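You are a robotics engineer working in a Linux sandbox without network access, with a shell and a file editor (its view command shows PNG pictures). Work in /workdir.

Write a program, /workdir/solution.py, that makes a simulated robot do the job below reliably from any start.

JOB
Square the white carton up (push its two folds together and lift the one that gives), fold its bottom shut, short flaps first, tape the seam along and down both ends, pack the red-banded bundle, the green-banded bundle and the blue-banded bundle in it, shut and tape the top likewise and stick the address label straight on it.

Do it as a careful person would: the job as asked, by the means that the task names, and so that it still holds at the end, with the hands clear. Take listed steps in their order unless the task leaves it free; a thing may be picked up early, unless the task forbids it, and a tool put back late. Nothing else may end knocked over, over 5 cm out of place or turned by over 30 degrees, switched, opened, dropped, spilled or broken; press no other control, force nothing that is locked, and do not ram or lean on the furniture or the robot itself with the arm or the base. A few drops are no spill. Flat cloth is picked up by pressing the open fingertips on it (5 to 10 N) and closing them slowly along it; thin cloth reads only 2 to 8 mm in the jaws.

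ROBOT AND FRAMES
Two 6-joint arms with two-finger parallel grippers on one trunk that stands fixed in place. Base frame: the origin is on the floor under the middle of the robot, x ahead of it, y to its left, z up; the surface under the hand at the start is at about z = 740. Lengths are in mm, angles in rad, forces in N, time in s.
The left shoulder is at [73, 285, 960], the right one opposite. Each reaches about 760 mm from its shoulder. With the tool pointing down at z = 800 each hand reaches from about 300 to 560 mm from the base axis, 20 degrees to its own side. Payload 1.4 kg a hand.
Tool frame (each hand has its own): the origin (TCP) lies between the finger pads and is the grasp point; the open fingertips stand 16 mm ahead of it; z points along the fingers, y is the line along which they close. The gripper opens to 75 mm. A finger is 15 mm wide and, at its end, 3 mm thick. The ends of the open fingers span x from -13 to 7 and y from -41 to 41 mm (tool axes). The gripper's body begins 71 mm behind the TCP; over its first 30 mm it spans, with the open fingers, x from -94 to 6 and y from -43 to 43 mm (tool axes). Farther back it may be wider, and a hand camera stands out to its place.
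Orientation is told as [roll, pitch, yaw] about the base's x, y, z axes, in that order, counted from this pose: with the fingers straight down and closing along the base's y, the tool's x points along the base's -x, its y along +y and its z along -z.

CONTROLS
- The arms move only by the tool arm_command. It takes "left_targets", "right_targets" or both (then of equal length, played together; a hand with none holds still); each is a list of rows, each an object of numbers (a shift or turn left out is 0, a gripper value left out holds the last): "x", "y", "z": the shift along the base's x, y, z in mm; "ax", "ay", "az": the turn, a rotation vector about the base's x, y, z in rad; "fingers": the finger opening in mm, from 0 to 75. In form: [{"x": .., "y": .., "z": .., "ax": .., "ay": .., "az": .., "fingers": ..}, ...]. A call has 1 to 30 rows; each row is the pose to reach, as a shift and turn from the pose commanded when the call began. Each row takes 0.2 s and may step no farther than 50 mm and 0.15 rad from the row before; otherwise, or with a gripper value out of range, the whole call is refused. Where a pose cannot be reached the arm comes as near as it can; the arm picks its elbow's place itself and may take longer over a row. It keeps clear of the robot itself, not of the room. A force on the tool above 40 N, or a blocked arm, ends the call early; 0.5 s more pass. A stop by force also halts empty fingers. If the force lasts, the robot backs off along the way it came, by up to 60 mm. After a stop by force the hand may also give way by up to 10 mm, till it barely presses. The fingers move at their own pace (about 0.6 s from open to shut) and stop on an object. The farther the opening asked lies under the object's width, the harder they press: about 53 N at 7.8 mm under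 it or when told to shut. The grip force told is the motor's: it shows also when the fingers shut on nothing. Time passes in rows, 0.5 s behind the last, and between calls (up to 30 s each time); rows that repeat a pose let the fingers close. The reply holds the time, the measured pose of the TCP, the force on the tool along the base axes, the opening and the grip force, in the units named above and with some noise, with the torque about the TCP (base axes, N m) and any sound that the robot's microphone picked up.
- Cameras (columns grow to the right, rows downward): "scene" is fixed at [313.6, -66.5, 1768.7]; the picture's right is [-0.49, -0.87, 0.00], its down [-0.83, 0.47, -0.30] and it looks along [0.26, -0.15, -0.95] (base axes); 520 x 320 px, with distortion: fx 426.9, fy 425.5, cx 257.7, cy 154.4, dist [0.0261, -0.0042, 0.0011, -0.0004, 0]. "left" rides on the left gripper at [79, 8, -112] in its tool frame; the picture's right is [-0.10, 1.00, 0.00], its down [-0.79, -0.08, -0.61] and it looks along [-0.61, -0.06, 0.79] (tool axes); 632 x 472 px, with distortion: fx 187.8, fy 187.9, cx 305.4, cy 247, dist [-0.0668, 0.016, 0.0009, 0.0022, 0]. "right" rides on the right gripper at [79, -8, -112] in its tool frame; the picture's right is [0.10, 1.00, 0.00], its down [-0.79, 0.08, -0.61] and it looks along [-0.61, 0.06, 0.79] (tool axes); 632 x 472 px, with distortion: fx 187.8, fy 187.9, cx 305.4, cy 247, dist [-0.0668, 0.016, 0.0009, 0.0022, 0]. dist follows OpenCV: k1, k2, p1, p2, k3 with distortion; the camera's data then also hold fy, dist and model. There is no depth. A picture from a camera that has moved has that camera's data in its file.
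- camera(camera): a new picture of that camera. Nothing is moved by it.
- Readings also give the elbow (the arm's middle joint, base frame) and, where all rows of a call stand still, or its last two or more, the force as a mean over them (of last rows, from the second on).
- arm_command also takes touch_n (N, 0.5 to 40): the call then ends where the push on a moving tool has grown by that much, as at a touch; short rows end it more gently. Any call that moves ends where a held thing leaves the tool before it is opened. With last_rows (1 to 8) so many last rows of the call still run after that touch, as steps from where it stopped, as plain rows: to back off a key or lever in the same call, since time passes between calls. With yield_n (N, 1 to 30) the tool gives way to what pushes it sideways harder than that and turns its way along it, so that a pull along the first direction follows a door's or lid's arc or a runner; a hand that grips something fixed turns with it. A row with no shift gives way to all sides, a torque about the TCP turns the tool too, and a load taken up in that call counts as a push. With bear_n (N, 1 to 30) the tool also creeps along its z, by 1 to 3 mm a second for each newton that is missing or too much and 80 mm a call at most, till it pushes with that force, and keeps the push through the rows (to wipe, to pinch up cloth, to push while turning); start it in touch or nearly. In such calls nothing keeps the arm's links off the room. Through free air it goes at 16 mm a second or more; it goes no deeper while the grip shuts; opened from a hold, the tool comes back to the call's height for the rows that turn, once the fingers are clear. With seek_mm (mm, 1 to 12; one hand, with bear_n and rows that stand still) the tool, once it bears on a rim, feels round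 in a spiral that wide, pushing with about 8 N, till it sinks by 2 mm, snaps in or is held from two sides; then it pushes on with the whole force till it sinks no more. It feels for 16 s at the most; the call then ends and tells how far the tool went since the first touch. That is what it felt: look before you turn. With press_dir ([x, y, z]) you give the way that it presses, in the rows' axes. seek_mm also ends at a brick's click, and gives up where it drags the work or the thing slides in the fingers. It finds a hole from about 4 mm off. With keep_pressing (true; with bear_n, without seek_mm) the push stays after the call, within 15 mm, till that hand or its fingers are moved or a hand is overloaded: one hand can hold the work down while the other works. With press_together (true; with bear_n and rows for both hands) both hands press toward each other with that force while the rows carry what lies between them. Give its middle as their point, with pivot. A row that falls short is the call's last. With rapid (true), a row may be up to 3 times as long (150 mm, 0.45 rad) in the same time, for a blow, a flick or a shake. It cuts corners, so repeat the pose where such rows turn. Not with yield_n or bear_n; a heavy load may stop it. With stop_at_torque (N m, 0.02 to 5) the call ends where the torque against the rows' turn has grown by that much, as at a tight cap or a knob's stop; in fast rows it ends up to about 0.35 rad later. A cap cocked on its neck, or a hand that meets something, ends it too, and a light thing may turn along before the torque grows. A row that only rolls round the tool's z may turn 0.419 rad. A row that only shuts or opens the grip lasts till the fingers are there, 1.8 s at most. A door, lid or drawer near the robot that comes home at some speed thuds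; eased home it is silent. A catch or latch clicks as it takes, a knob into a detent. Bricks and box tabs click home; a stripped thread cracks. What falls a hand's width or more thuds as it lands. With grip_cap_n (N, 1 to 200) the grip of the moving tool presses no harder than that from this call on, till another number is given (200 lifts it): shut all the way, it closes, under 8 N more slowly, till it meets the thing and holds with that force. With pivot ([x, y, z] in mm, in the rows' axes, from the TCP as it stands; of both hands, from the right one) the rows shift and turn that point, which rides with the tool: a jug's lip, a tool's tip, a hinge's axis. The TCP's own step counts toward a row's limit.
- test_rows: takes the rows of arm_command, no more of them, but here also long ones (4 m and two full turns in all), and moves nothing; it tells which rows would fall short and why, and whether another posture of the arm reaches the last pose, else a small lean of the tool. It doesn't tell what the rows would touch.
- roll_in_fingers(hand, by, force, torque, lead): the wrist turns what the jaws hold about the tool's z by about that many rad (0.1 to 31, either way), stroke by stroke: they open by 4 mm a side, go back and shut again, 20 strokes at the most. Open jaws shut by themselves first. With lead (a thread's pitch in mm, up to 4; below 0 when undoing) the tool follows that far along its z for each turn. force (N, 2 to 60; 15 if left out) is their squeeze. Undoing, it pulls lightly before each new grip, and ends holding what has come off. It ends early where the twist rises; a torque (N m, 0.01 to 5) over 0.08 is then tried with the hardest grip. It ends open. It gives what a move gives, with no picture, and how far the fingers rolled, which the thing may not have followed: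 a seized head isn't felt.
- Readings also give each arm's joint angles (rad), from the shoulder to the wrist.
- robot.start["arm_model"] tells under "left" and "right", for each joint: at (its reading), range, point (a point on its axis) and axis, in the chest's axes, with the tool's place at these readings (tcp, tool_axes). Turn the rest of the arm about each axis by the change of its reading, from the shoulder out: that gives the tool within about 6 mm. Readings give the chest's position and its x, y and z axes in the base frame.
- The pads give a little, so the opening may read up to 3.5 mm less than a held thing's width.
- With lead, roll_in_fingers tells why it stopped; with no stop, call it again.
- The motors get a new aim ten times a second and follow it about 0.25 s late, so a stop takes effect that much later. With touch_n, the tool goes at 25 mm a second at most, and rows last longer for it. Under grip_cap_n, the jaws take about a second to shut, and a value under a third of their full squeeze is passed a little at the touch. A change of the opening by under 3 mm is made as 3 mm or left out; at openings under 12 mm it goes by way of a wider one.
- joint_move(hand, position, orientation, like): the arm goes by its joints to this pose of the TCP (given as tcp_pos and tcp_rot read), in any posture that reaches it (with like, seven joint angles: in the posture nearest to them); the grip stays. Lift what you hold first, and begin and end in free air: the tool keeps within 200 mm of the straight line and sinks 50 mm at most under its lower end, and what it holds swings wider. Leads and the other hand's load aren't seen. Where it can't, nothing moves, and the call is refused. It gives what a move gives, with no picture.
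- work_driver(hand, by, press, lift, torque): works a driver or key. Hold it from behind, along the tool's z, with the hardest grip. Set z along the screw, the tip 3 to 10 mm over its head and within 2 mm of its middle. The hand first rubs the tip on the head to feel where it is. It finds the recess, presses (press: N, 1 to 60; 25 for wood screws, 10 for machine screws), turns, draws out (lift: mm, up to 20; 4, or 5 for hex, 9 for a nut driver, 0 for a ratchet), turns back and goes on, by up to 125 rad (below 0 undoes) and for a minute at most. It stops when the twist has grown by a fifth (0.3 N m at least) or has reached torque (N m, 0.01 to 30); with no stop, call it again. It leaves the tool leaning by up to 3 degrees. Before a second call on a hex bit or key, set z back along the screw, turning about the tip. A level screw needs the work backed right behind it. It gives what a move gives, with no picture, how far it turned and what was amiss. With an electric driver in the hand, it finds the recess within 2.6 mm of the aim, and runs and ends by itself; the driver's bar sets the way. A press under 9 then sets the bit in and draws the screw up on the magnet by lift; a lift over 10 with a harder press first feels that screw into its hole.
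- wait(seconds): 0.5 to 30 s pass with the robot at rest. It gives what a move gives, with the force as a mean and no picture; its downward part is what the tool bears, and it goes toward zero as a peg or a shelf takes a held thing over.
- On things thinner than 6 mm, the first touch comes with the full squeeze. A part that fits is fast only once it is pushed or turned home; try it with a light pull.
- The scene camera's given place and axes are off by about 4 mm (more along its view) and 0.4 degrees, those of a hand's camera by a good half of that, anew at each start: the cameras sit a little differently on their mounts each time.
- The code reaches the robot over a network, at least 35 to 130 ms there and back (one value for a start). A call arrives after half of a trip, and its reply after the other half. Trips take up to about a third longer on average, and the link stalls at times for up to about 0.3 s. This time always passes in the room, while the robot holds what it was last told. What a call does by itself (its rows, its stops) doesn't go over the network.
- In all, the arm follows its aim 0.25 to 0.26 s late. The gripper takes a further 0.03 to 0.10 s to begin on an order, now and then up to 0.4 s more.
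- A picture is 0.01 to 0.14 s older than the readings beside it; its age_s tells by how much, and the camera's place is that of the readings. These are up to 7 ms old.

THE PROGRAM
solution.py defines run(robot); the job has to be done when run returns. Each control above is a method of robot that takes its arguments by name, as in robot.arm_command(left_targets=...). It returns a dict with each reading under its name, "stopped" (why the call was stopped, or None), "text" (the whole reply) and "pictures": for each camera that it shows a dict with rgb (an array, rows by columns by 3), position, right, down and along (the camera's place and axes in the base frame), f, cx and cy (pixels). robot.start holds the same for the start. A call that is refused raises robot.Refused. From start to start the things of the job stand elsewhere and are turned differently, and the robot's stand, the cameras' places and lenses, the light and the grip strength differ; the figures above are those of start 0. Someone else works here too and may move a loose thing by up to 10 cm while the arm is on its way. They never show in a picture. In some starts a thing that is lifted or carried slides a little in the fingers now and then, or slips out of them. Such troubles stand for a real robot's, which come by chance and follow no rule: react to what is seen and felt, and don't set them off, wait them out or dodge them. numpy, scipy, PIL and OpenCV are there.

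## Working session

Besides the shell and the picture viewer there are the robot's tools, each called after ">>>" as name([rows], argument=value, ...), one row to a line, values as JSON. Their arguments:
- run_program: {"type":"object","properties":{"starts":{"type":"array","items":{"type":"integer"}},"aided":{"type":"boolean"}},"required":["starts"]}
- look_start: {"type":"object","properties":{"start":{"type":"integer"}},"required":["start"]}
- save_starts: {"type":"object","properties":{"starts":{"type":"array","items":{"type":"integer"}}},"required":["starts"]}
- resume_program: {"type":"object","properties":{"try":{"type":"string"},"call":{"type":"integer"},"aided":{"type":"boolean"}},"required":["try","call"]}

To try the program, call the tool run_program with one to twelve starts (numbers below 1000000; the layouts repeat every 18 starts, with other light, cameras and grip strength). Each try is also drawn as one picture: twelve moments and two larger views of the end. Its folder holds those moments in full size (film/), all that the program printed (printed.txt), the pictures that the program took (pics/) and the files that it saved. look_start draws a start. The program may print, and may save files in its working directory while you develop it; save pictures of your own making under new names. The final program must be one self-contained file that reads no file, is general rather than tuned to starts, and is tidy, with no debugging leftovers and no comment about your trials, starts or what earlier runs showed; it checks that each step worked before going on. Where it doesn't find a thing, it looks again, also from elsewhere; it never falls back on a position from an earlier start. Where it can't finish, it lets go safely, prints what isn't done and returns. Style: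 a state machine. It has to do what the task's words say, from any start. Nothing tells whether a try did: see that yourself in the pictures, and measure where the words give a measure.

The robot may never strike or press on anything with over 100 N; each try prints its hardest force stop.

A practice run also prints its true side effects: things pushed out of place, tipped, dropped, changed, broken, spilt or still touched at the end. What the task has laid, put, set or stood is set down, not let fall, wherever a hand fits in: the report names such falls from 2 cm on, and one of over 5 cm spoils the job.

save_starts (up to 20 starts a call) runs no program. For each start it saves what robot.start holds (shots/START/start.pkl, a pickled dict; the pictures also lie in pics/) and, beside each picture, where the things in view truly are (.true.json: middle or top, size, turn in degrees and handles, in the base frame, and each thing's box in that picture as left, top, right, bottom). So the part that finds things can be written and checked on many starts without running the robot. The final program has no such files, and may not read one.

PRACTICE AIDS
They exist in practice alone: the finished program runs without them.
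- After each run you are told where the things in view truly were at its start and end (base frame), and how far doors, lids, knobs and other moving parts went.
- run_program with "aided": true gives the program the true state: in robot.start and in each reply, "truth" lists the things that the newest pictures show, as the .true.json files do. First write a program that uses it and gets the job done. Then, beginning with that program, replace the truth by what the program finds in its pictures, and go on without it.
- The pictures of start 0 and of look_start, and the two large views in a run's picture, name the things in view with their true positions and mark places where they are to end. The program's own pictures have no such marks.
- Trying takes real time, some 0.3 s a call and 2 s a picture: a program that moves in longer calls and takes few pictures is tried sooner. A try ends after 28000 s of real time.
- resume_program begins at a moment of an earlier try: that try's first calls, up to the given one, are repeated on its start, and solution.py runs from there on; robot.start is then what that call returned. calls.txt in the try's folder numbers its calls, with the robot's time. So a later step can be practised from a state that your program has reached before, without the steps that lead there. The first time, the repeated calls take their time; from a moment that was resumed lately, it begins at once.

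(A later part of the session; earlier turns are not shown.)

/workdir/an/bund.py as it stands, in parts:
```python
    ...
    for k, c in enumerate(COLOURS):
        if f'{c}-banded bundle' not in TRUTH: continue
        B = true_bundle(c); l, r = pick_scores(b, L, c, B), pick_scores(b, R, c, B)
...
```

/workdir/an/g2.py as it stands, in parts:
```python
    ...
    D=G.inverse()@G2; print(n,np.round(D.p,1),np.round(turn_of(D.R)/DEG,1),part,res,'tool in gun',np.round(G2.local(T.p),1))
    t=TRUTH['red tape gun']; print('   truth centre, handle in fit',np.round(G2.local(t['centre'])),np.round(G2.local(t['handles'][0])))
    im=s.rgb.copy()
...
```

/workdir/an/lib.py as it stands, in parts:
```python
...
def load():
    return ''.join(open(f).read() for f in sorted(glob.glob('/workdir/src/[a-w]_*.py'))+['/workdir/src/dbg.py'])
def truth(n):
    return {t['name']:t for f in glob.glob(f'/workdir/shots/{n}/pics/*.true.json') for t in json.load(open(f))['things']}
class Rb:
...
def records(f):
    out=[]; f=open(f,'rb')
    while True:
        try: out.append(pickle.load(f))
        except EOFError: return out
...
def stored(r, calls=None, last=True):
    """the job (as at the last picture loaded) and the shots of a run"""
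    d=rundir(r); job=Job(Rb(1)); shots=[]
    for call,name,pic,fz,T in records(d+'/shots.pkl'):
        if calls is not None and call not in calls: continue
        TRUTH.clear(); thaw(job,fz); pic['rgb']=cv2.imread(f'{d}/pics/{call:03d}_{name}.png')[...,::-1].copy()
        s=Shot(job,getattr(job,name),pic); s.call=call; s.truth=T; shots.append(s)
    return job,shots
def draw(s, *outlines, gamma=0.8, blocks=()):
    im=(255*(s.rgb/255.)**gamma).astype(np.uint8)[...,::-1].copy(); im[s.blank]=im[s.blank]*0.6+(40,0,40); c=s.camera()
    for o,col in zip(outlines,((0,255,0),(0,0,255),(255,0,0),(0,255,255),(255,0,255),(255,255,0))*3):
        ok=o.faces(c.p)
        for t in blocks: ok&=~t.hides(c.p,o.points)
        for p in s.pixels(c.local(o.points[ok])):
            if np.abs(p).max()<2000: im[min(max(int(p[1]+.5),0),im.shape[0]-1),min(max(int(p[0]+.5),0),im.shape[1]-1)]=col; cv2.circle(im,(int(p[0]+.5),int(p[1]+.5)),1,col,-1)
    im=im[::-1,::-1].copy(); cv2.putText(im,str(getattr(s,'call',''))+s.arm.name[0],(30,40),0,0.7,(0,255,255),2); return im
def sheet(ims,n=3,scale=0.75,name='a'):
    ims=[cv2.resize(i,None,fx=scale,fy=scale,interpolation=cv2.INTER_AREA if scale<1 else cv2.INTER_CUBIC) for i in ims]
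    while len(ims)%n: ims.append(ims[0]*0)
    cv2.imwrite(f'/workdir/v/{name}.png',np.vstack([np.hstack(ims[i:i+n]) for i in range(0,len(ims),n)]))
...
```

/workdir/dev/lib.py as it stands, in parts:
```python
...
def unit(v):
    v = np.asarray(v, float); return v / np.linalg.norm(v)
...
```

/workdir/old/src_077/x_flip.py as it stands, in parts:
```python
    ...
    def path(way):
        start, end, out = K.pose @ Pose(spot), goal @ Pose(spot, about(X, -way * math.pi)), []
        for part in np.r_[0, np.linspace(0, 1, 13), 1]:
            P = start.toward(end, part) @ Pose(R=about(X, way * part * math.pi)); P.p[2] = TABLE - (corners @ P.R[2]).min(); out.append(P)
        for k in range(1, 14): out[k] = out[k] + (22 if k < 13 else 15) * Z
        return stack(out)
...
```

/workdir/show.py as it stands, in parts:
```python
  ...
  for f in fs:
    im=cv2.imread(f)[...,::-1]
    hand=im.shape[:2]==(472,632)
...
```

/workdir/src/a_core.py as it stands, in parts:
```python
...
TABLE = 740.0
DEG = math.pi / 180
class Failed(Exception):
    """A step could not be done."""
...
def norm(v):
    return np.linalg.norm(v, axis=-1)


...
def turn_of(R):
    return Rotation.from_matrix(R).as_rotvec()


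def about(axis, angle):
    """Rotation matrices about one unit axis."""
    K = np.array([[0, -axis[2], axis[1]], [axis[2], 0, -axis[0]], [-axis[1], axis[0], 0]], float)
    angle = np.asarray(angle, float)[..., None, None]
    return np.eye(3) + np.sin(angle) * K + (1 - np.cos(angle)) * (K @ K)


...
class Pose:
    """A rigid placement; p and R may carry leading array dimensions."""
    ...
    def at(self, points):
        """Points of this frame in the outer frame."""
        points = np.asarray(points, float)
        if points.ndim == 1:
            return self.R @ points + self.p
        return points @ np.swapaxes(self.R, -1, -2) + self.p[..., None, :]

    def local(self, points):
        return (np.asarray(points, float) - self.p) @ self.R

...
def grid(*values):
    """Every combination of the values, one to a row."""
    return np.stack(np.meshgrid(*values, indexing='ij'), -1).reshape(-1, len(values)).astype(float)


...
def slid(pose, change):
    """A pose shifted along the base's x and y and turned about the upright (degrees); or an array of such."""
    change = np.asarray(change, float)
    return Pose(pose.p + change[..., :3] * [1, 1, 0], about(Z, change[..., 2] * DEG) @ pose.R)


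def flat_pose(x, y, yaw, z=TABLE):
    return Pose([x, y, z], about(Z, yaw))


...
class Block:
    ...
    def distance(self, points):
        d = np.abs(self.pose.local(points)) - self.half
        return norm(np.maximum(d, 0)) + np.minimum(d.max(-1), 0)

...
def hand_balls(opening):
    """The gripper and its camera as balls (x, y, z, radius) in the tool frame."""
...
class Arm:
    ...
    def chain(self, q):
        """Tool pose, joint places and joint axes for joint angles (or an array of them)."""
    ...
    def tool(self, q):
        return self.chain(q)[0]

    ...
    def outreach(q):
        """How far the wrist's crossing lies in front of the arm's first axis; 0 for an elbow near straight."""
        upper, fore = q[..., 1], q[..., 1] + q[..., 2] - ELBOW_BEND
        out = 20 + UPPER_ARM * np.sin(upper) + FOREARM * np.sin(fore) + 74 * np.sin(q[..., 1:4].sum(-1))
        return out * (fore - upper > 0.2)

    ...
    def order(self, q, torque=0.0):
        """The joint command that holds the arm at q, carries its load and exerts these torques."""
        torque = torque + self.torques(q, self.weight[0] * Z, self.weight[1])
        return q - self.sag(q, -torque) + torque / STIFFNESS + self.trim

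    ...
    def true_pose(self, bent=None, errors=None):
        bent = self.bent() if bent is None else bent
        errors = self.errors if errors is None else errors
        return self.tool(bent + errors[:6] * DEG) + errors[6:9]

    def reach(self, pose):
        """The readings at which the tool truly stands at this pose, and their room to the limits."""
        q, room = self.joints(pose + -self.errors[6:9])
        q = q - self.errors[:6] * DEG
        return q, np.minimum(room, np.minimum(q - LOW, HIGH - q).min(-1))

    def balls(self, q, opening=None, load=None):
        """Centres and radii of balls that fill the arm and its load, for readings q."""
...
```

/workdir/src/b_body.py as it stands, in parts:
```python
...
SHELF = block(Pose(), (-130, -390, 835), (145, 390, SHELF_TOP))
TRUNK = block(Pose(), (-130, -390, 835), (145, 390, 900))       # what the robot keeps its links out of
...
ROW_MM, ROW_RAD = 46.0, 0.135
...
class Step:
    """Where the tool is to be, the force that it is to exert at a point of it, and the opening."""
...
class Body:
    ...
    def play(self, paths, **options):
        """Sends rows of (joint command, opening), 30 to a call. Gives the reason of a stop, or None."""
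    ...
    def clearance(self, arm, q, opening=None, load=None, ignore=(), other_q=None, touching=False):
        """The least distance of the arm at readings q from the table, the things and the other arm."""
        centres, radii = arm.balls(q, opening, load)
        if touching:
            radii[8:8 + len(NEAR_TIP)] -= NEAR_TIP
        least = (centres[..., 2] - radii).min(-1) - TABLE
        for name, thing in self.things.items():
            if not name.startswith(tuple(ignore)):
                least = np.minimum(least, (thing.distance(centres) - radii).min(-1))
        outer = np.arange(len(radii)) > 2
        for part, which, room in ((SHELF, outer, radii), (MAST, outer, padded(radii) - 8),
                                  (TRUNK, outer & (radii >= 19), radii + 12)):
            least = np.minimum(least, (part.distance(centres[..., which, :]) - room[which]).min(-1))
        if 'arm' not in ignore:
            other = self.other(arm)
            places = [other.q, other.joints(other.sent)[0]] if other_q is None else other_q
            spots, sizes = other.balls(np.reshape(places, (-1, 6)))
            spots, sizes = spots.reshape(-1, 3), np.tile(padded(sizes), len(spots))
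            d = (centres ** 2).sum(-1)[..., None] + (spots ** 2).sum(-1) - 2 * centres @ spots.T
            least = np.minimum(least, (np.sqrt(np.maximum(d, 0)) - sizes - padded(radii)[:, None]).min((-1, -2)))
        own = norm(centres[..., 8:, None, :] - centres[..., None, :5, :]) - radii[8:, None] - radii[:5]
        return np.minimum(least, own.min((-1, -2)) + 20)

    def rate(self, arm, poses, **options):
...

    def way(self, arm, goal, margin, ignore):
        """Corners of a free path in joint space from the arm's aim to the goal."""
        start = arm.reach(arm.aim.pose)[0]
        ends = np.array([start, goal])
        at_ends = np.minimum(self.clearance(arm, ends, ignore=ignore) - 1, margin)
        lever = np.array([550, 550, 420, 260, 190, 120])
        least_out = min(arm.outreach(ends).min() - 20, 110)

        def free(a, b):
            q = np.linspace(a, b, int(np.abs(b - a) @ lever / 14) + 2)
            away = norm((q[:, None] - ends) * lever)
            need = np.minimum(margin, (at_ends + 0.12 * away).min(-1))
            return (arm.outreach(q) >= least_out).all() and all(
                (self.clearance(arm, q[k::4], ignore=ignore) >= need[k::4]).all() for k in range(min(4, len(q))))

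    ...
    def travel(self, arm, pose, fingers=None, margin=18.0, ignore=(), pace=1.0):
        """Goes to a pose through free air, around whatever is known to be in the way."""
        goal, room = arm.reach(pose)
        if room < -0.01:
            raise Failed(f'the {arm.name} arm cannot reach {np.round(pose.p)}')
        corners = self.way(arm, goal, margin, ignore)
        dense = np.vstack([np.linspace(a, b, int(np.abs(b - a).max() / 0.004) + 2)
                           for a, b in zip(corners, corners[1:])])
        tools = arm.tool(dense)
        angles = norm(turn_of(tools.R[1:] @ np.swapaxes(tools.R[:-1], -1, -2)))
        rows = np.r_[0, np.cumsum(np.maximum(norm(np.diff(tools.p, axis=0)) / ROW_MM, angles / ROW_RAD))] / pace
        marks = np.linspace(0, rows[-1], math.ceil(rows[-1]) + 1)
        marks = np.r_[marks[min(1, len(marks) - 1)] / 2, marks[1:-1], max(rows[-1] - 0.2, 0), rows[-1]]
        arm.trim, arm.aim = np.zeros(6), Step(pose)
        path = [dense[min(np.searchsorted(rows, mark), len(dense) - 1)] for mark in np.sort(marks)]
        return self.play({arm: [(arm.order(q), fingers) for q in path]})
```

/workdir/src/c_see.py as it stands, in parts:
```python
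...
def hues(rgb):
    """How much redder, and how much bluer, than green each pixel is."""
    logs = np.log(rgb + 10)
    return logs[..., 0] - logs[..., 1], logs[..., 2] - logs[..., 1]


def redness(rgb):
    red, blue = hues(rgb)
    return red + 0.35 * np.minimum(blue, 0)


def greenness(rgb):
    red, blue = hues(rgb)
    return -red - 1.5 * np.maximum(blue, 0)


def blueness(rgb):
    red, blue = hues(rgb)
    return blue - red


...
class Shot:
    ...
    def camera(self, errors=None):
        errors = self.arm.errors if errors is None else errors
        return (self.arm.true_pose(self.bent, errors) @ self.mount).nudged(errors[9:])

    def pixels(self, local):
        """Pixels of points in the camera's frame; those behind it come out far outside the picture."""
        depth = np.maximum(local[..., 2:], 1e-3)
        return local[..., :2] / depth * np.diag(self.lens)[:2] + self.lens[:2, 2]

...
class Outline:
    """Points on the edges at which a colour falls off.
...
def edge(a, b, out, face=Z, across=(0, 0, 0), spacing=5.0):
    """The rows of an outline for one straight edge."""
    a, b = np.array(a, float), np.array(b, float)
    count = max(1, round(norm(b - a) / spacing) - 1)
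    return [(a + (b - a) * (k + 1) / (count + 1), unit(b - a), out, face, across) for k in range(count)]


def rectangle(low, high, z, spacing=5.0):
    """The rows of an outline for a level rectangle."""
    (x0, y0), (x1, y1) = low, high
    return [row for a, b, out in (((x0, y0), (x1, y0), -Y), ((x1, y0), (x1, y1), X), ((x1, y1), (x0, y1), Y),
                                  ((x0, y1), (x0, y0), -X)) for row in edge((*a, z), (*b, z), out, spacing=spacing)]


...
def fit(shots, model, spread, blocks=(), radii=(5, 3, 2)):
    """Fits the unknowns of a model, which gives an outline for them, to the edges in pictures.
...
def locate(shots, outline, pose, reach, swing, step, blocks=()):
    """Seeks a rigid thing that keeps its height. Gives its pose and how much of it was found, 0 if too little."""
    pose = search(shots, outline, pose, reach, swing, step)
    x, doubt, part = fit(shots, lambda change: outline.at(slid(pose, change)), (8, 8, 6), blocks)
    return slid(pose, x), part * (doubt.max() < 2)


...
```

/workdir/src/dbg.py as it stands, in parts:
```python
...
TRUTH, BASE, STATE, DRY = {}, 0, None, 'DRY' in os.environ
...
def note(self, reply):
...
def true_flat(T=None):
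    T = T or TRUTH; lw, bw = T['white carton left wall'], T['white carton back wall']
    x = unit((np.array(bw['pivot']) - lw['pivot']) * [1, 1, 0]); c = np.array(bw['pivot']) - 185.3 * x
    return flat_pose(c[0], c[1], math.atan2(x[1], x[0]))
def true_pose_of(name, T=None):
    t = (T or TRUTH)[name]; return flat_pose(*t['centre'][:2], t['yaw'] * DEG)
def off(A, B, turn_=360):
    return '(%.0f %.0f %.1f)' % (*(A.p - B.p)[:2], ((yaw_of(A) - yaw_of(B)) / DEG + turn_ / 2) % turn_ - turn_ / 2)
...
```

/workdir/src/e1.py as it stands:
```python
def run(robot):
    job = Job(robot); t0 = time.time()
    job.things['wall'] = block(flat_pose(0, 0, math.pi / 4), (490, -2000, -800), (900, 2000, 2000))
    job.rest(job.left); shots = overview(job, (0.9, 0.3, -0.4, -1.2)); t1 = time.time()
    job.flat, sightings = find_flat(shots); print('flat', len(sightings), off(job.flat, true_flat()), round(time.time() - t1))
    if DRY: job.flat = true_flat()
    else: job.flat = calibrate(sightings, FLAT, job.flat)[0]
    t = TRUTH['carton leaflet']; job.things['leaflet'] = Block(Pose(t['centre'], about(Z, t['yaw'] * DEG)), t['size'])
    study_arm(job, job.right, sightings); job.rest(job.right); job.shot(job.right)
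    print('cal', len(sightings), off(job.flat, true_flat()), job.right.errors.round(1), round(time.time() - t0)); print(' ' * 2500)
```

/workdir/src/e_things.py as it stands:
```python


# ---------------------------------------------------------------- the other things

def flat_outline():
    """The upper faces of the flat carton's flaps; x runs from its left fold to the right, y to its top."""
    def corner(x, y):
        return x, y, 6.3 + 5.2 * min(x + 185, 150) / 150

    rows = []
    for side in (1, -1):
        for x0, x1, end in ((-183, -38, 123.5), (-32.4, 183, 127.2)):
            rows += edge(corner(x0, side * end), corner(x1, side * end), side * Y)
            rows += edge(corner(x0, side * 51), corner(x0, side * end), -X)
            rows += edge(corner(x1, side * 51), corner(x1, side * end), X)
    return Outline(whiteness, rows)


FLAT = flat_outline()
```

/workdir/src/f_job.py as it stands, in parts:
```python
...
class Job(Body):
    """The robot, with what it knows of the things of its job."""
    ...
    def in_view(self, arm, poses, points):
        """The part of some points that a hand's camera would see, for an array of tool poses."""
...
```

View /workdir/v/a.png

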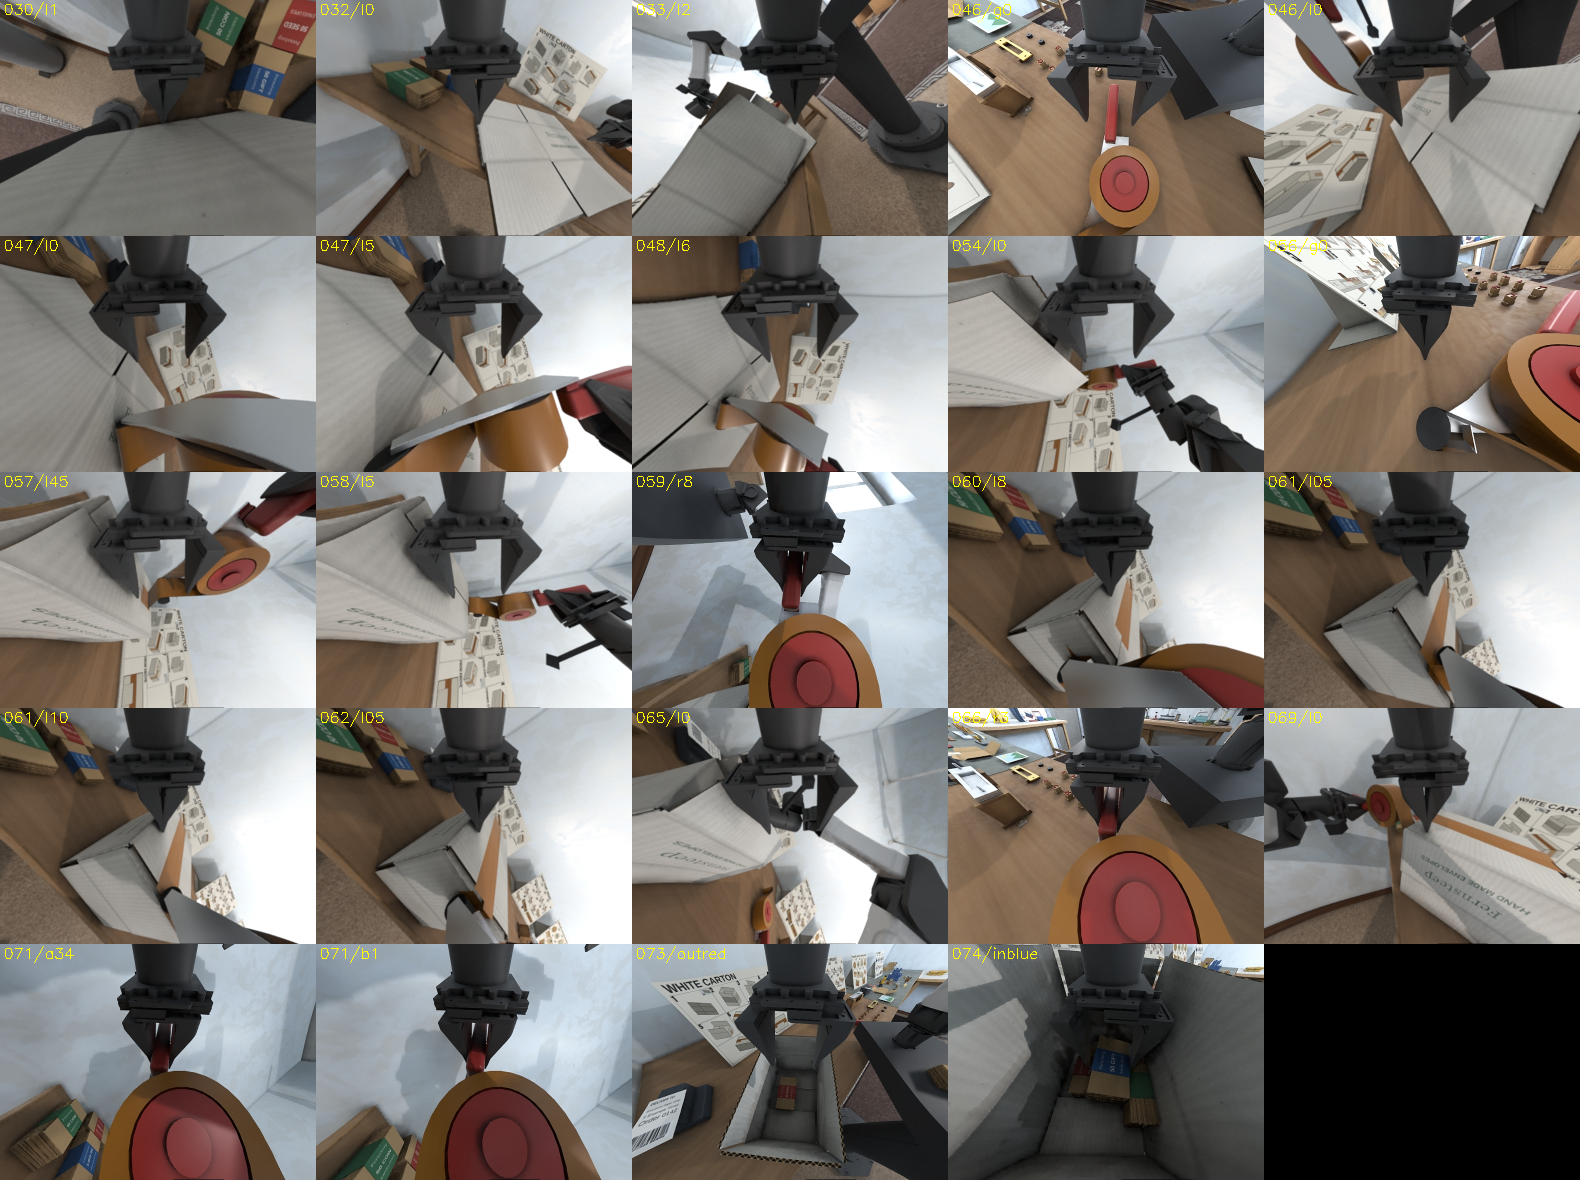

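```bash
cd /workdir && ls runs/078_start6/pics | grep png | tr '\n' ' '; head -6 runs/078_start6/calls.txt | tr '\n' ';'; python3 - <<'E'
exec(open('/workdir/an/lib.py').read())
print([r[0] for r in records('/workdir/runs/078_start6/shots.pkl')])
E
```

```text
000_left.png 000_right.png 000_scene.png 004_right.png 006_right.png 008_right.png 011_right.png 014_right.png 016_right.png 018_right.png 020_right.png 023_right.png 025_right.png 029_right.png 032_right.png 034_right.png 037_right.png 039_right.png 1 2.6 s arm_command;2 5.3 s arm_command;3 5.4 s camera;4 7.5 s arm_command;5 7.6 s camera;6 9.9 s arm_command;[3, 5, 7, 9, 11, 13, 15, 17, 19, 21, 24, 26, 28, 30, 32]
```

```bash
cd /workdir && python3 - <<'E'
s=open('an/lib.py').read()
s=s.replace("""    for call,name,pic,fz,T in records(d+'/shots.pkl'):
""","""    recs=records(d+'/shots.pkl'); files=sorted((f for f in glob.glob(d+'/pics/*.png') if 'scene' not in f), key=lambda f:int(os.path.basename(f).split('_')[0]))[-len(recs):]
    for (call,name,pic,fz,T),f in zip(recs,files):
""").replace("cv2.imread(f'{d}/pics/{call:03d}_{name}.png')","cv2.imread(f)")
open('an/lib.py','w').write(s)
exec(s); exec(load())
job,S=stored('078_start6'); job2,S2=stored('078_start8'); sheet([draw(s,FLAT.at(job.flat)) for s in S[:3]]+[draw(s,FLAT.at(job2.flat)) for s in S2[:3]],3,0.72); print('ok')
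E
python3 - <<'E'
exec(open('/workdir/an/lib.py').read()); exec(load())
job=Job(Rb(1)); R=job.right
for d in sorted(glob.glob('/workdir/runs/078_*')):
    for l in records(d+'/log.pkl'):
        if any('out of reach' in k for k in l):
            job.note(l); c,r=R.balls(R.q); own=norm(c[8:,None]-c[:8])-r[8:,None]-r[:8]; i,j=np.unravel_index(own[:,:6].argmin(),own[:,:6].shape)
            print(d[-7:],R.q.round(2),'own',own.min(0)[:7].round(),hand_balls(75)[i],'trunk',round((TRUNK.distance(c[3:])-r[3:]).min()))
E
```

```text
ok
SHORT 1 right row 9 (row 9: the arm would meet the robot's body; short by 6.0 mm and 0.035 rad)
_start0 [-1.33 -1.07  2.61  1.05  1.01  1.9 ] own [ 93. 134. 185. 128.  72.  19. -22.] [ -44.    0. -190.   35.] trunk 59
SHORT 2 right row 3 (row 3: the arm would meet the robot's body; short by 10.0 mm and 0.105 rad)
start13 [-0.15 -1.07  2.55  0.97  1.31  0.36] own [ 34.  93. 158. 119.  73.  19. -26.] [ -44.    0. -190.   35.] trunk 66
SHORT 3 right row 1 (row 1: the arm would meet the robot's body; short by 1.0 mm and 0.07 rad)
start13 [-0.15 -1.06  2.55  0.97  1.31  0.36] own [ 34.  93. 158. 119.  73.  19. -26.] [ -44.    0. -190.   35.] trunk 66
SHORT 4 right row 1 (row 1: the arm would meet the robot's body; short by 2.0 mm and 0.07 rad)
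start13 [-0.15 -1.06  2.55  0.97  1.31  0.36] own [ 34.  93. 158. 119.  73.  19. -26.] [ -44.    0. -190.   35.] trunk 66
SHORT 5 right row 1 (row 1: the arm would meet the robot's body; short by 11.0 mm and 0.07 rad)
start13 [-0.15 -1.06  2.55  0.97  1.31  0.36] own [ 34.  93. 158. 119.  73.  19. -26.] [ -44.    0. -190.   35.] trunk 66
SHORT 6 right row 7 (row 7: the arm would meet the robot's body; short by 8.0 mm and 0.07 rad)
start15 [-0.74 -0.53  2.48  0.76  1.06 -0.29] own [ 76. 137. 198. 140.  83.  28. -22.] [ -44.    0. -190.   35.] trunk 55
SHORT 7 right row 1 (row 1: the arm would meet the robot's body; short by 3.0 mm and 0.052 rad)
start15 [-0.74 -0.53  2.48  0.76  1.07 -0.29] own [ 74. 136. 198. 140.  83.  28. -23.] [ -44.    0. -190.   35.] trunk 55
SHORT 8 right row 15 (row 15: the arm would meet the robot's body; short by 6.0 mm and 0.105 rad)
start16 [-1.42 -0.7   2.39  1.36  1.32  1.59] own [ 75. 130. 169. 112.  56.   5. -26.] [ -44.    0. -190.   35.] trunk 49
SHORT 9 right row 10 (row 10: the arm would meet the robot's body; short by 6.0 mm and 0.157 rad)
_start3 [-1.68 -0.75  2.4   1.05  0.78  0.03] own [ 23.  71. 133.  94.  71.  23. -17.] [  82.   -9. -120.   24.] trunk 89
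SHORT 10 right row 1 (row 1: the arm would meet the robot's body; short by 2.0 mm and 0.052 rad)
_start3 [-1.67 -0.75  2.4   1.04  0.78  0.03] own [ 23.  72. 133.  94.  72.  23. -17.] [  82.   -9. -120.   24.] trunk 89
SHORT 11 right row 1 (row 1: the arm would meet the robot's body; short by 6.0 mm and 0.07 rad)
_start3 [-1.67 -0.75  2.4   1.04  0.78  0.03] own [ 23.  72. 133.  94.  72.  23. -17.] [  82.   -9. -120.   24.] trunk 89
SHORT 12 right row 10 (row 10: the arm would meet the robot's body; short by 10.0 mm and 0.087 rad)
_start5 [-0.83 -0.54  2.45  1.28  1.    1.68] own [ 85. 131. 174. 117.  61.  11. -21.] [ -44.    0. -190.   35.] trunk 69
SHORT 13 right row 1 (row 1: the arm would meet the robot's body; short by 6.0 mm and 0.07 rad)
_start5 [-0.83 -0.54  2.45  1.28  1.    1.67] own [ 85. 131. 174. 117.  61.  11. -21.] [ -44.    0. -190.   35.] trunk 69
SHORT 14 right row 3 (row 3: the arm would meet the robot's body; short by 3.0 mm and 0.017 rad)
_start6 [-1.67  0.59  2.14  1.12  0.96  0.63] own [ 82.  94. 129.  87.  62.  18. -21.] [ -44.    0. -190.   35.] trunk 45
SHORT 15 right row 1 (row 1: the arm would meet the robot's body; short by 7.0 mm and 0.052 rad)
_start6 [-1.66  0.59  2.13  1.13  0.97  0.63] own [ 82.  95. 129.  87.  62.  17. -21.] [ -44.    0. -190.   35.] trunk 45
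SHORT 16 right row 1 (row 1: the arm would meet the robot's body; short by 8.0 mm and 0.07 rad)
_start6 [-1.66  0.59  2.13  1.13  0.97  0.63] own [ 82.  95. 129.  87.  62.  17. -21.] [ -44.    0. -190.   35.] trunk 45
SHORT 17 right row 1 (row 1: the arm would meet the robot's body; short by 11.0 mm and 0.07 rad)
_start6 [-1.66  0.59  2.13  1.13  0.97  0.63] own [ 82.  95. 129.  87.  62.  17. -21.] [ -44.    0. -190.   35.] trunk 45
SHORT 18 right row 7 (row 7: the arm would meet the robot's body; short by 8.0 mm and 0.07 rad)
_start6 [-1.66 -0.58  2.41  1.36  1.17  1.35] own [ 75. 129. 169. 112.  56.   6. -24.] [ -44.    0. -190.   35.] trunk 49
SHORT 19 right row 9 (row 9: the arm would meet the robot's body; short by 4.0 mm and 0.087 rad)
_start6 [ 0.91 -0.81  2.42  1.37  1.91 -1.07] own [ 64. 112. 153. 111.  56.   5. -25.] [ -44.    0. -190.   35.] trunk 46
SHORT 20 right row 9 (row 9: the arm would meet the robot's body; short by 6.0 mm and 0.07 rad)
_start6 [-0.36 -0.89  2.52  1.16  1.15 -1.61] own [ 98. 133. 180. 122.  66.  14. -24.] [ -44.    0. -190.   35.] trunk 37
SHORT 21 right row 8 (row 8: the arm would meet the robot's body; short by 4.0 mm and 0.122 rad)
_start7 [ 1.26 -0.62  2.38  1.05  2.12 -0.  ] own [ 25.  77. 140. 102.  72.  19. -22.] [ -44.    0. -190.   35.] trunk 41
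SHORT 22 right row 1 (row 1: the arm would meet the robot's body; short by 7.0 mm and 0.07 rad)
_start7 [ 1.26 -0.62  2.38  1.05  2.12 -0.  ] own [ 25.  77. 140. 102.  72.  19. -22.] [ -44.    0. -190.   35.] trunk 41
SHORT 23 right row 1 (row 1: the arm would meet the robot's body; short by 2.0 mm and 0.052 rad)
_start7 [ 1.26 -0.62  2.38  1.05  2.12  0.  ] own [ 25.  77. 140. 102.  72.  19. -22.] [ -44.    0. -190.   35.] trunk 41
SHORT 24 right row 4 (row 4: the arm would meet the robot's body; short by 10.0 mm and 0.052 rad)
_start7 [ 0.55 -0.9   2.46  1.15  1.6  -0.71] own [ 50.  97. 156. 118.  65.  12. -27.] [ -44.    0. -190.   35.] trunk 29
```

```bash
cd /workdir && python3 - <<'E' | grep -v SHORT
exec(open('/workdir/an/lib.py').read()); exec(load())
job=Job(Rb(1)); R=job.right; seen=set()
def feats(q):
    c,r=R.balls(q,75); sh=R.chain(q)[1][1]; top=np.clip(c[:,2],856,960); col=norm(c-np.c_[np.full(len(c),60),np.full(len(c),-300),top])-r
    el=R.chain(q)[1][2]; d=unit(el-sh); t=np.clip((c-sh)@d,0,264); up=norm(c-sh-t[:,None]*d)-r
    return col[8:][r[8:]>18].min(),col[8:].min(),col[5:8].min(),up[8:][r[8:]>18].min(),up[6:8].min(),R.outreach(q),(SHELF.distance(c[8:])-r[8:]).min()
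ok=[]
for d in sorted(glob.glob('/workdir/runs/078_*')):
    for l in records(d+'/log.pkl'):
        job.note(l)
        if any('out of reach' in k for k in l):
            k=tuple(R.q.round(0))
            if k not in seen: seen.add(k); print(R.q.round(2),np.round(feats(R.q)))
        else: ok.append(np.r_[R.q,feats(R.q)])
ok=np.array(ok); ok=np.unique(ok.round(1),axis=0); print('fine'); print(ok[np.argsort(ok[:,6])[:6]]); print(ok[np.argsort(-ok[:,2])[:5]])
E
```

```text
[-1.33 -1.07  2.61  1.05  1.01  1.9 ] [ 77.  70. 125.  60. 113.  70. 103.]
[-0.15 -1.07  2.55  0.97  1.31  0.36] [ 43.  43. 144.  34. 131.  75.  99.]
[-0.74 -0.53  2.48  0.76  1.06 -0.29] [ 57.  57. 174.  38. 153. 166.  99.]
[-1.42 -0.7   2.39  1.36  1.32  1.59] [ 94.  63. 175.  79. 145. 106.  92.]
[-1.68 -0.75  2.4   1.05  0.78  0.03] [ 63.  63. 181.  39. 156. 121. 124.]
[-1.67  0.59  2.14  1.12  0.96  0.63] [183. 153. 250. 124. 193. 272.  45.]
[-1.66 -0.58  2.41  1.36  1.17  1.35] [ 96.  66. 173.  79. 143. 123.  92.]
[ 0.91 -0.81  2.42  1.37  1.91 -1.07] [ 91.  60. 165.  77. 139.  88.  90.]
[-0.36 -0.89  2.52  1.16  1.15 -1.61] [ 91.  71. 148.  74. 130.  89.  69.]
[ 1.26 -0.62  2.38  1.05  2.12 -0.  ] [ 62.  62. 189.  37. 160. 142.  83.]
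fine
[[ -0.1  -1.1   2.5   1.    1.3   0.4  42.8  42.8 144.2  33.6 130.9  75.1  99.4]
 [ -0.1  -1.1   2.5   1.    1.3   0.4  43.   43.  144.   33.9 130.8  74.8  99.3]
 [ -0.7  -0.5   2.5   0.8   1.1  -0.3  56.5  56.5 173.8  37.8 152.6 166.3  99.4]
 [ -0.7  -0.5   2.5   0.8   1.1  -0.3  57.2  57.2 173.7  38.3 152.7 166.4  98.7]
 [ -1.4  -0.7   2.4   1.3   0.7  -1.2  61.5  61.5 165.7  45.2 139.6 116.9  97.9]
 [ -0.2  -1.1   2.5   1.    1.3   0.5  61.6  61.6 144.3  48.9 131.5  59.7  98. ]]
[[  1.   -0.9   2.9   0.4   2.6  -0.9  78.   78.   90.7  71.3  77.6 112.4  87.1]
 [ -0.7  -0.1   2.8  -0.4   0.7  -1.3 169.5 169.5 125.4 149.3 100.3 213.4 117.9]
 [  0.1  -1.    2.8   0.5   1.4   1.7  95.6  95.6  91.1  81.7  80.  100.8  77.5]
 [ -0.7  -0.    2.8  -0.5   0.7  -1.5 163.5 163.5 118.9 143.4  92.3 208.  104.9]
 [  0.2  -0.2   2.8   0.    0.9  -1.1 143.1 143.1 121.4 123.7  98.7 183.   70.1]]
```

View /workdir/v/a.png

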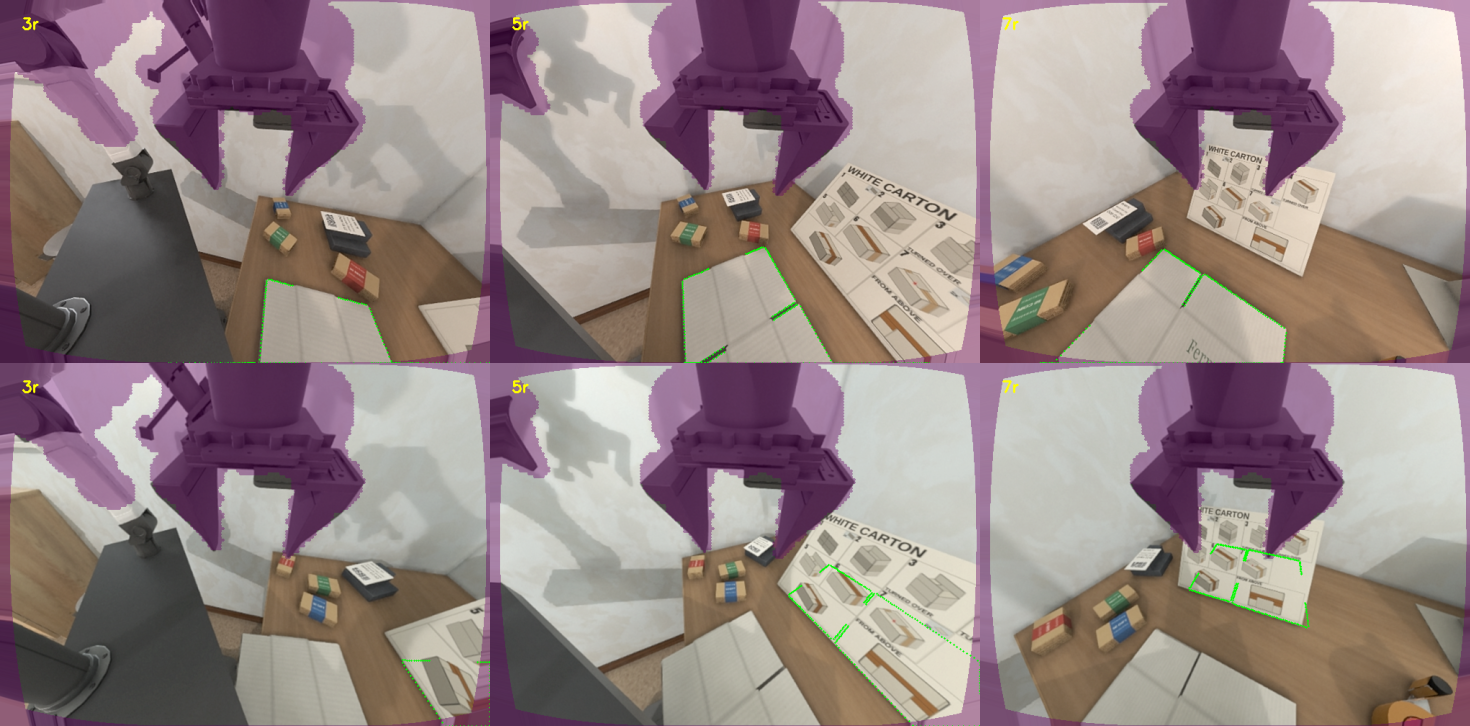

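```bash
cd /workdir && python3 - <<'E'
s=open('src/b_body.py').read()
s=s.replace("""        own = norm(centres[..., 8:, None, :] - centres[..., None, :5, :]) - radii[8:, None] - radii[:5]
        return np.minimum(least, own.min((-1, -2)) + 20)
""","""        own = norm(centres[..., 8:, None, :] - centres[..., None, :5, :]) - radii[8:, None] - (70, 70, 52, 28, 24)
        shoulder = norm(centres[..., 8:, :] - arm.base) - radii[8:] - 75
        return np.minimum(least, np.minimum(own.min((-1, -2)), shoulder.min(-1)))
""")
s=s.replace("def way(self, arm, goal, margin, ignore):","def way(self, arm, goal, margin, ignore, barred):")
s=s.replace("from the arm's aim to the goal.\"\"\"","from the arm's aim to the goal, shunning barred postures.\"\"\"")
s=s.replace("""            return (arm.outreach(q) >= least_out).all() and all(
""","""            if any((norm((q - one) * lever) < np.minimum(away.min(-1), 110)).any() for one in barred):
                return False
            return (arm.outreach(q) >= least_out).all() and all(
""")
a=s.index("        corners = self.way(arm, goal, margin, ignore)")
s=s[:a]+'''        barred = []
        for _ in range(3):
            corners = self.way(arm, goal, margin + 12 * len(barred), ignore, barred)
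            dense = np.vstack([np.linspace(a, b, int(np.abs(b - a).max() / 0.004) + 2)
                               for a, b in zip(corners, corners[1:])])
            if not self.run_along(arm, dense, fingers, pace):
                arm.aim = Step(pose)
                return
            barred.append(arm.q)
            reached = int(norm(dense - arm.q).argmin())
            self.run_along(arm, dense[max(reached - 45, 0):reached + 1][::-1], None, pace)
        raise Failed(f'the {arm.name} arm is stopped on its way')

    def run_along(self, arm, dense, fingers, pace):
        """Plays a densely given path in joint space, easing in and out."""
        tools = arm.tool(np.vstack([dense[:1], dense]))
        angles = norm(turn_of(tools.R[1:] @ np.swapaxes(tools.R[:-1], -1, -2)))
        rows = np.cumsum(np.maximum(norm(np.diff(tools.p, axis=0)) / ROW_MM, angles / ROW_RAD)) / pace
        marks = np.linspace(0, rows[-1], math.ceil(rows[-1]) + 1)
        marks = np.r_[marks[min(1, len(marks) - 1)] / 2, marks[1:-1], max(rows[-1] - 0.2, 0), rows[-1]]
        arm.trim, arm.aim = np.zeros(6), Step(arm.true_pose(dense[-1]))
        path = [dense[min(np.searchsorted(rows, mark), len(dense) - 1)] for mark in np.sort(marks)]
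        return self.play({arm: [(arm.order(q), fingers) for q in path]})
'''
open('src/b_body.py','w').write(s)
E
cat > an/v1.py <<'E'
exec(open('/workdir/an/lib.py').read()); exec(load())
def band(w=19,h=34,l=27.5):
    rows=[]
    for s in (1,-1):
        rows+=edge((s*w,-l,h),(s*w,l,h),s*X,spacing=4)+edge((-w,s*l,h),(w,s*l,h),s*Y,Z,s*Y,4)+edge((-w,s*l,h),(w,s*l,h),Z,s*Y,Z,4)+edge((-w,s*l,0),(w,s*l,0),-Z,s*Y,spacing=4)
        for t in (1,-1): rows+=edge((t*w,s*l,0),(t*w,s*l,h),t*X,s*Y,spacing=4)
    return rows
B0=np.array(band()); 
for r in ('078_start6','078_start16','078_start5'):
    job,S=stored(r); T=dict(TRUTH)
    for c,col in (('red',redness),('green',greenness),('blue',blueness)):
        t=true_pose_of(c+'-banded bundle'); P,part=locate(S,Outline(col,B0),t,25,15,6)
        def model(x):
            rows=B0.copy(); rows[:,0]*=1+x[3:6]/[19,27.5,34]; return Outline(col,rows).at(slid(P,x[:3]))
        x,d,p=fit(S,model,[8,8,6,3,3,3]); print(r,c,off(P,t),round(part,2),x[3:],round(p,2))
    t=true_pose_of('carton leaflet')
    def leaf(x):
        a=26.8*DEG+x[3]*DEG; up=np.array([0,math.sin(a),math.cos(a)]); n=np.cross(X,up); w=210+x[4]; o=np.array([0,-96.5,x[5]])
        rows=edge(o-w*X,o+w*X,-up,n,spacing=10.4)[:38]+edge(o-w*X,o-w*X+190*up,-X,n,spacing=10)+edge(o+w*X,o+w*X+190*up,X,n,spacing=10)
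        return Outline(whiteness,rows).at(slid(t,x[:3]))
    x,d,p=fit(S,leaf,[15,15,5,5,8,2],radii=(12,6,3,2)); print('leaflet',x,round(p,2))
job,S=stored('078_start6'); G=true_pose_of('red tape gun')@Pose([31.4,6.2,0]); ims=[]
for s in S:
    g=grid(np.arange(90,-110,-1),np.arange(-220,160),[45]); px=s.pixels(s.camera().local(G.at(g[:,[1,0,2]]))).reshape(200,380,2).astype(np.float32)
    if (~cv2.remap(s.blank.astype(np.uint8),px[...,0],px[...,1],0,borderValue=1).astype(bool)).mean()>0.7: ims.append(cv2.remap(s.rgb[...,::-1],px[...,0],px[...,1],1))
job,S=stored('078_start13'); G=true_pose_of('red tape gun')@Pose([31.4,6.2,0])
for s in S:
    g=grid(np.arange(90,-110,-1),np.arange(-220,160),[45]); px=s.pixels(s.camera().local(G.at(g[:,[1,0,2]]))).reshape(200,380,2).astype(np.float32)
    if (~cv2.remap(s.blank.astype(np.uint8),px[...,0],px[...,1],0,borderValue=1).astype(bool)).mean()>0.7: ims.append(cv2.remap(s.rgb[...,::-1],px[...,0],px[...,1],1))
sheet(ims[:6],3,1.0); print(len(ims))
E
python3 an/v1.py
```

```text
078_start6 red (-1 -8 -1.2) 0.7 [-0.14  1.57 -3.21] 0.8
078_start6 green (1 -6 -0.4) 0.71 [-0.65  0.95 -3.7 ] 0.8
078_start6 blue (-1 -12 0.4) 0.47 [-1.78  0.63 -4.39] 0.6
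leaflet [ 0.15 -5.18  0.44  4.76  0.05  1.98] 0.86
078_start16 red (-1 -7 -0.0) 0.83 [-1.03  3.58 -5.35] 0.95
078_start16 green (-1 -6 1.4) 0.73 [-1.5   0.91 -1.81] 0.74
078_start16 blue (-2 -5 -0.7) 0.76 [-0.43  0.49 -1.68] 0.8
leaflet [-0.61 -5.86 -0.43  3.53  1.58  1.44] 0.99
078_start5 red (11 -11 3.3) 0.61 [-0.41  4.61 -8.2 ] 0.71
078_start5 green (9 -13 -4.0) 0.69 [-1.4  -0.45 -2.69] 0.73
078_start5 blue (7 -14 -1.2) 0.7 [-0.96  1.45 -4.24] 0.82
leaflet [  4.08 -12.16  -0.08   3.86   1.14   0.34] 0.81
2
```

View /workdir/v/a.png

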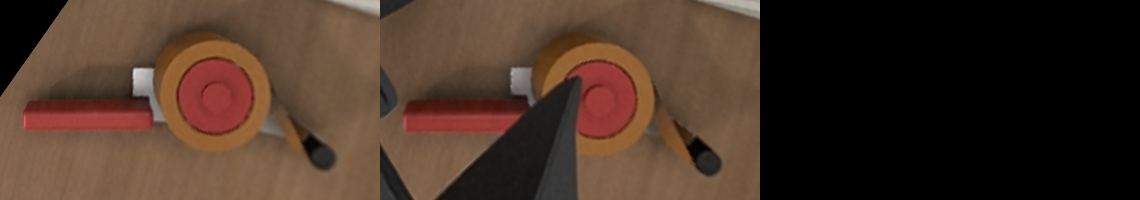

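```bash
cd /workdir && cat >> src/e_things.py <<'E'


def band_rows(x=18.5, y=28.0, z=32.5):
    """The band round a bundle, which lies along x."""
    rows = []
    for s in (1, -1):
        rows += edge((s * x, -y, z), (s * x, y, z), s * X, spacing=4)
        for height, out, face, across in ((z, s * Y, Z, s * Y), (z, Z, s * Y, Z), (0, -Z, s * Y, 0 * Z)):
            rows += edge((-x, s * y, height), (x, s * y, height), out, face, across, 4)
        for end in (1, -1):
            rows += edge((end * x, s * y, 0), (end * x, s * y, z), end * X, s * Y, spacing=4)
    return rows


BANDS = {'red': Outline(redness, band_rows()), 'green': Outline(greenness, band_rows()),
         'blue': Outline(blueness, band_rows())}


def gun_outline():
    """The red hub and handle of the tape gun, which lies on its side; x runs from the handle to the hub."""
    ways = about(Z, np.arange(36) * 10 * DEG)
    rows = [(37 * R[:, 0] + 26 * Z, R[:, 1], R[:, 0], Z, 0 * Z) for R in ways]
    rows += edge((-192, -35, 14), (-192, -13, 14), -X, Z, -X)
    for y, out in ((-35, -Y), (-13, Y)):
        rows += edge((-192, y, 14), (-64, y, 14), out, Z, out, 6)
        rows += edge((-192, y, -14), (-64, y, -14), -Z, out, spacing=6)
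    return Outline(redness, rows)


GUN, GUN_HEIGHT = gun_outline(), TABLE + 29
LABEL, LABEL_HEIGHT = Outline(whiteness, rectangle((-38, -57), (38, 57), 0)), TABLE + 75    # -y is its free end
LEAN = Pose(2 * Z, about(X, 59.2 * DEG))    # the leaflet's sheet, from the middle of its lower edge
LEAFLET = Outline(whiteness, edge((-210, 0, 0), (210, 0, 0), -Y, spacing=10)
                  + edge((-210, 0, 0), (-210, 190, 0), -X, spacing=10)
                  + edge((210, 0, 0), (210, 190, 0), X, spacing=10)).at(LEAN)
E
cat > an/v2.py <<'E'
exec(open('/workdir/an/lib.py').read()); exec(load())
for d in sorted(glob.glob('/workdir/runs/078_*')):
    job,S=stored(os.path.basename(d)); n=d.split('start')[1]
    if len(S)<12: continue
    dump_=records(d+'/shots.pkl')[-1][3]; V=S[:4]+S[-1:]; t0=time.time(); o=n+': '
    for c,B in BANDS.items():
        P,part=locate(V,B,flat_pose(500,-50,0),(300,400),90,9); o+=f"{c[0]}{off(P,true_pose_of(c+'-banded bundle'),180)}{part:.2f} "
    t1=time.time(); P,part=locate(V,LABEL,flat_pose(600,-50,0,LABEL_HEIGHT),(260,360),90,9); o+=f"L{off(P,true_pose_of('address label'),180)}{part:.2f} "
    t2=time.time(); P,part=locate(V,GUN,flat_pose(200,-550,0,GUN_HEIGHT),(260,240),180,12); o+=f"G{off(P,true_pose_of('red tape gun')@Pose([31.4,6.2,0]))}{part:.2f} "
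    t3=time.time(); P,part=locate(V,LEAFLET,flat_pose(520,-380,-125*DEG),(260,340),60,18); o+=f"F{off(P,true_pose_of('carton leaflet')@Pose([0,-96.5,0]))}{part:.2f} "
    print(o,np.round([t1-t0,t2-t1,t3-t2,time.time()-t3]))
E
python3 an/v2.py 2>&1 | tail -12
```

```text
0: r(-21 -4 0.5)0.88 g(-15 -0 -2.2)0.85 b(-18 -2 -0.6)1.00 L(-23 -1 -0.1)1.00 G(-6 -4 2.7)0.89 F(-15 -1 1.2)0.92  [4. 2. 2. 1.]
11: r(-11 -6 -0.9)0.78 g(-10 -2 -1.0)0.81 b(-10 -6 -0.1)0.76 L(-18 -7 -0.5)1.00 G(-7 -3 0.6)0.99 F(-14 -4 0.4)0.88  [3. 2. 2. 1.]
13: r(-19 6 1.2)0.98 g(-18 7 -0.0)0.99 b(-18 6 1.5)0.91 L(-21 6 0.6)0.98 G(-8 2 1.7)0.98 F(-16 4 1.1)0.89  [3. 2. 2. 1.]
15: r(-14 2 -0.7)0.89 g(-13 3 0.8)0.82 b(-15 4 1.2)0.97 L(-20 -0 -0.1)1.00 G(-34 6 12.1)0.97 F(-15 2 0.6)0.98  [3. 1. 2. 1.]
16: r(-1 -6 -0.0)1.00 g(-0 -5 0.6)0.84 b(-1 -4 -0.9)0.87 L(-6 -7 -0.5)1.00 G(4 -5 1.2)1.00 F(-2 -5 -0.2)0.97  [3. 1. 2. 1.]
3: r(-21 -3 -1.0)0.82 g(-18 -2 0.6)0.85 b(-20 -3 -0.9)1.00 L(-23 -4 0.2)0.95 G(-11 -3 2.0)0.97 F(-20 -2 0.6)0.94  [3. 2. 2. 1.]
5: r(13 -13 -1.0)0.98 g(10 -12 -2.1)0.88 b(8 -13 -0.6)0.92 L(6 -19 -0.6)0.91 G(301 -61 -98.6)0.00 F(2 -12 -0.2)0.97  [3. 1. 2. 1.]
6: r(-0 -4 -0.6)0.99 g(2 -5 0.6)0.99 b(-99 -104 41.2)0.99 L(-4 -8 -0.6)0.87 G(292 261 -125.6)0.15 F(-0 -5 0.3)0.92  [3. 2. 2. 1.]
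7: r(-17 7 1.8)0.66 g(-12 9 1.6)0.77 b(-16 11 0.5)0.94 L(-18 10 0.3)0.84 G(-46 9 25.8)0.71 F(-5 13 1.8)0.94  [3. 2. 2. 1.]
```

```bash
cd /workdir && python3 - <<'E'
s=open('src/c_see.py').read()
s=s.replace("return red + 0.35 * np.minimum(blue, 0)","return np.maximum(red + 0.35 * np.minimum(blue, 0), 0.4)")
s=s.replace("return -red - 1.5 * np.maximum(blue, 0)","return 1.5 * np.maximum(-red - np.maximum(blue, 0), 0.08)")
s=s.replace("""    red, blue = hues(rgb)
    return blue - red


def warmth(rgb):
    return -blueness(rgb)
""","""    return np.maximum(-warmth(rgb), 0.35)


def warmth(rgb):
    red, blue = hues(rgb)
    return red - blue
""")
open('src/c_see.py','w').write(s)
E
cat > an/v3.py <<'E'
exec(open('/workdir/an/lib.py').read()); exec(load())
job,S=stored('078_start6',[3]); R=job.right; R.errors*=0; job.things={}
sets={'flat':[],'gun':[],'lab':[],'bun':[]}
for n in range(18):
    T=truth(n)
    try: sets['flat'].append(true_flat(T).at(FLAT.points[::12]))
    except KeyError: pass
    if 'red tape gun' in T: sets['gun'].append((true_pose_of('red tape gun',T)@Pose([31.4,6.2,29])).at(GUN.points[::9]))
    sets['lab'].append((true_pose_of('address label',T)+75*Z).at(LABEL.points[::14]))
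    sets['bun']+=[true_pose_of(k,T).at(BANDS['red'].points[::20]) for k in T if 'banded' in k]
for roll in (0,1.2,1.7,-1.2,-1.7):
    print('roll',roll)
    H=np.array([1.0,0.6,0.2,-0.3,-0.9,-1.4]); P=R.tool([[h,-0.1,1.45,1.5,math.pi/2,roll] for h in H]); print('  clear',job.clearance(R,R.reach(P)[0]).round(), end=' ')
    for k,v in sets.items(): a=np.array([job.in_view(R,P,p) for p in v]); print(k,np.round(a.mean(0)*10).astype(int),'%.1f'%a.max(1).min(),end=' ')
    print()
E
python3 an/v3.py 2>&1 | tail -12
```

```text
roll 0
  clear [44. 44. 44. 44. 44. 44.] flat [4 6 7 7 5 2] 0.5 gun [0 0 0 2 5 8] 0.1 lab [10  6  9  9  2  0] 1.0 bun [ 9  9  9 10  2  0] 1.0 
roll 1.2
  clear [69. 69. 69. 69. 69. 69.] flat [7 8 8 6 2 1] 0.8 gun [ 0  2  6  8 10 10] 1.0 lab [ 9  8 10  4  0  0] 1.0 bun [7 9 9 1 0 0] 1.0 
roll 1.7
  clear [69. 69. 69. 69. 69. 69.] flat [5 7 8 8 4 2] 0.7 gun [5 6 5 5 6 8] 0.8 lab [7 6 9 0 0 0] 1.0 bun [ 8 10  7  1  0  0] 1.0 
roll -1.2
  clear [69. 69. 69. 69. 69. 69.] flat [3 6 8 9 7 7] 0.8 gun [0 0 0 1 7 9] 0.6 lab [0 9 8 9 0 9] 1.0 bun [4 9 9 6 4 7] 1.0 
roll -1.7
  clear [69. 69. 69. 69. 69. 69.] flat [5 7 9 8 6 4] 0.8 gun [ 0  1  2  6 10 10] 1.0 lab [ 0  3 10  2  1  0] 1.0 bun [3 9 8 8 2 2] 1.0 
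```

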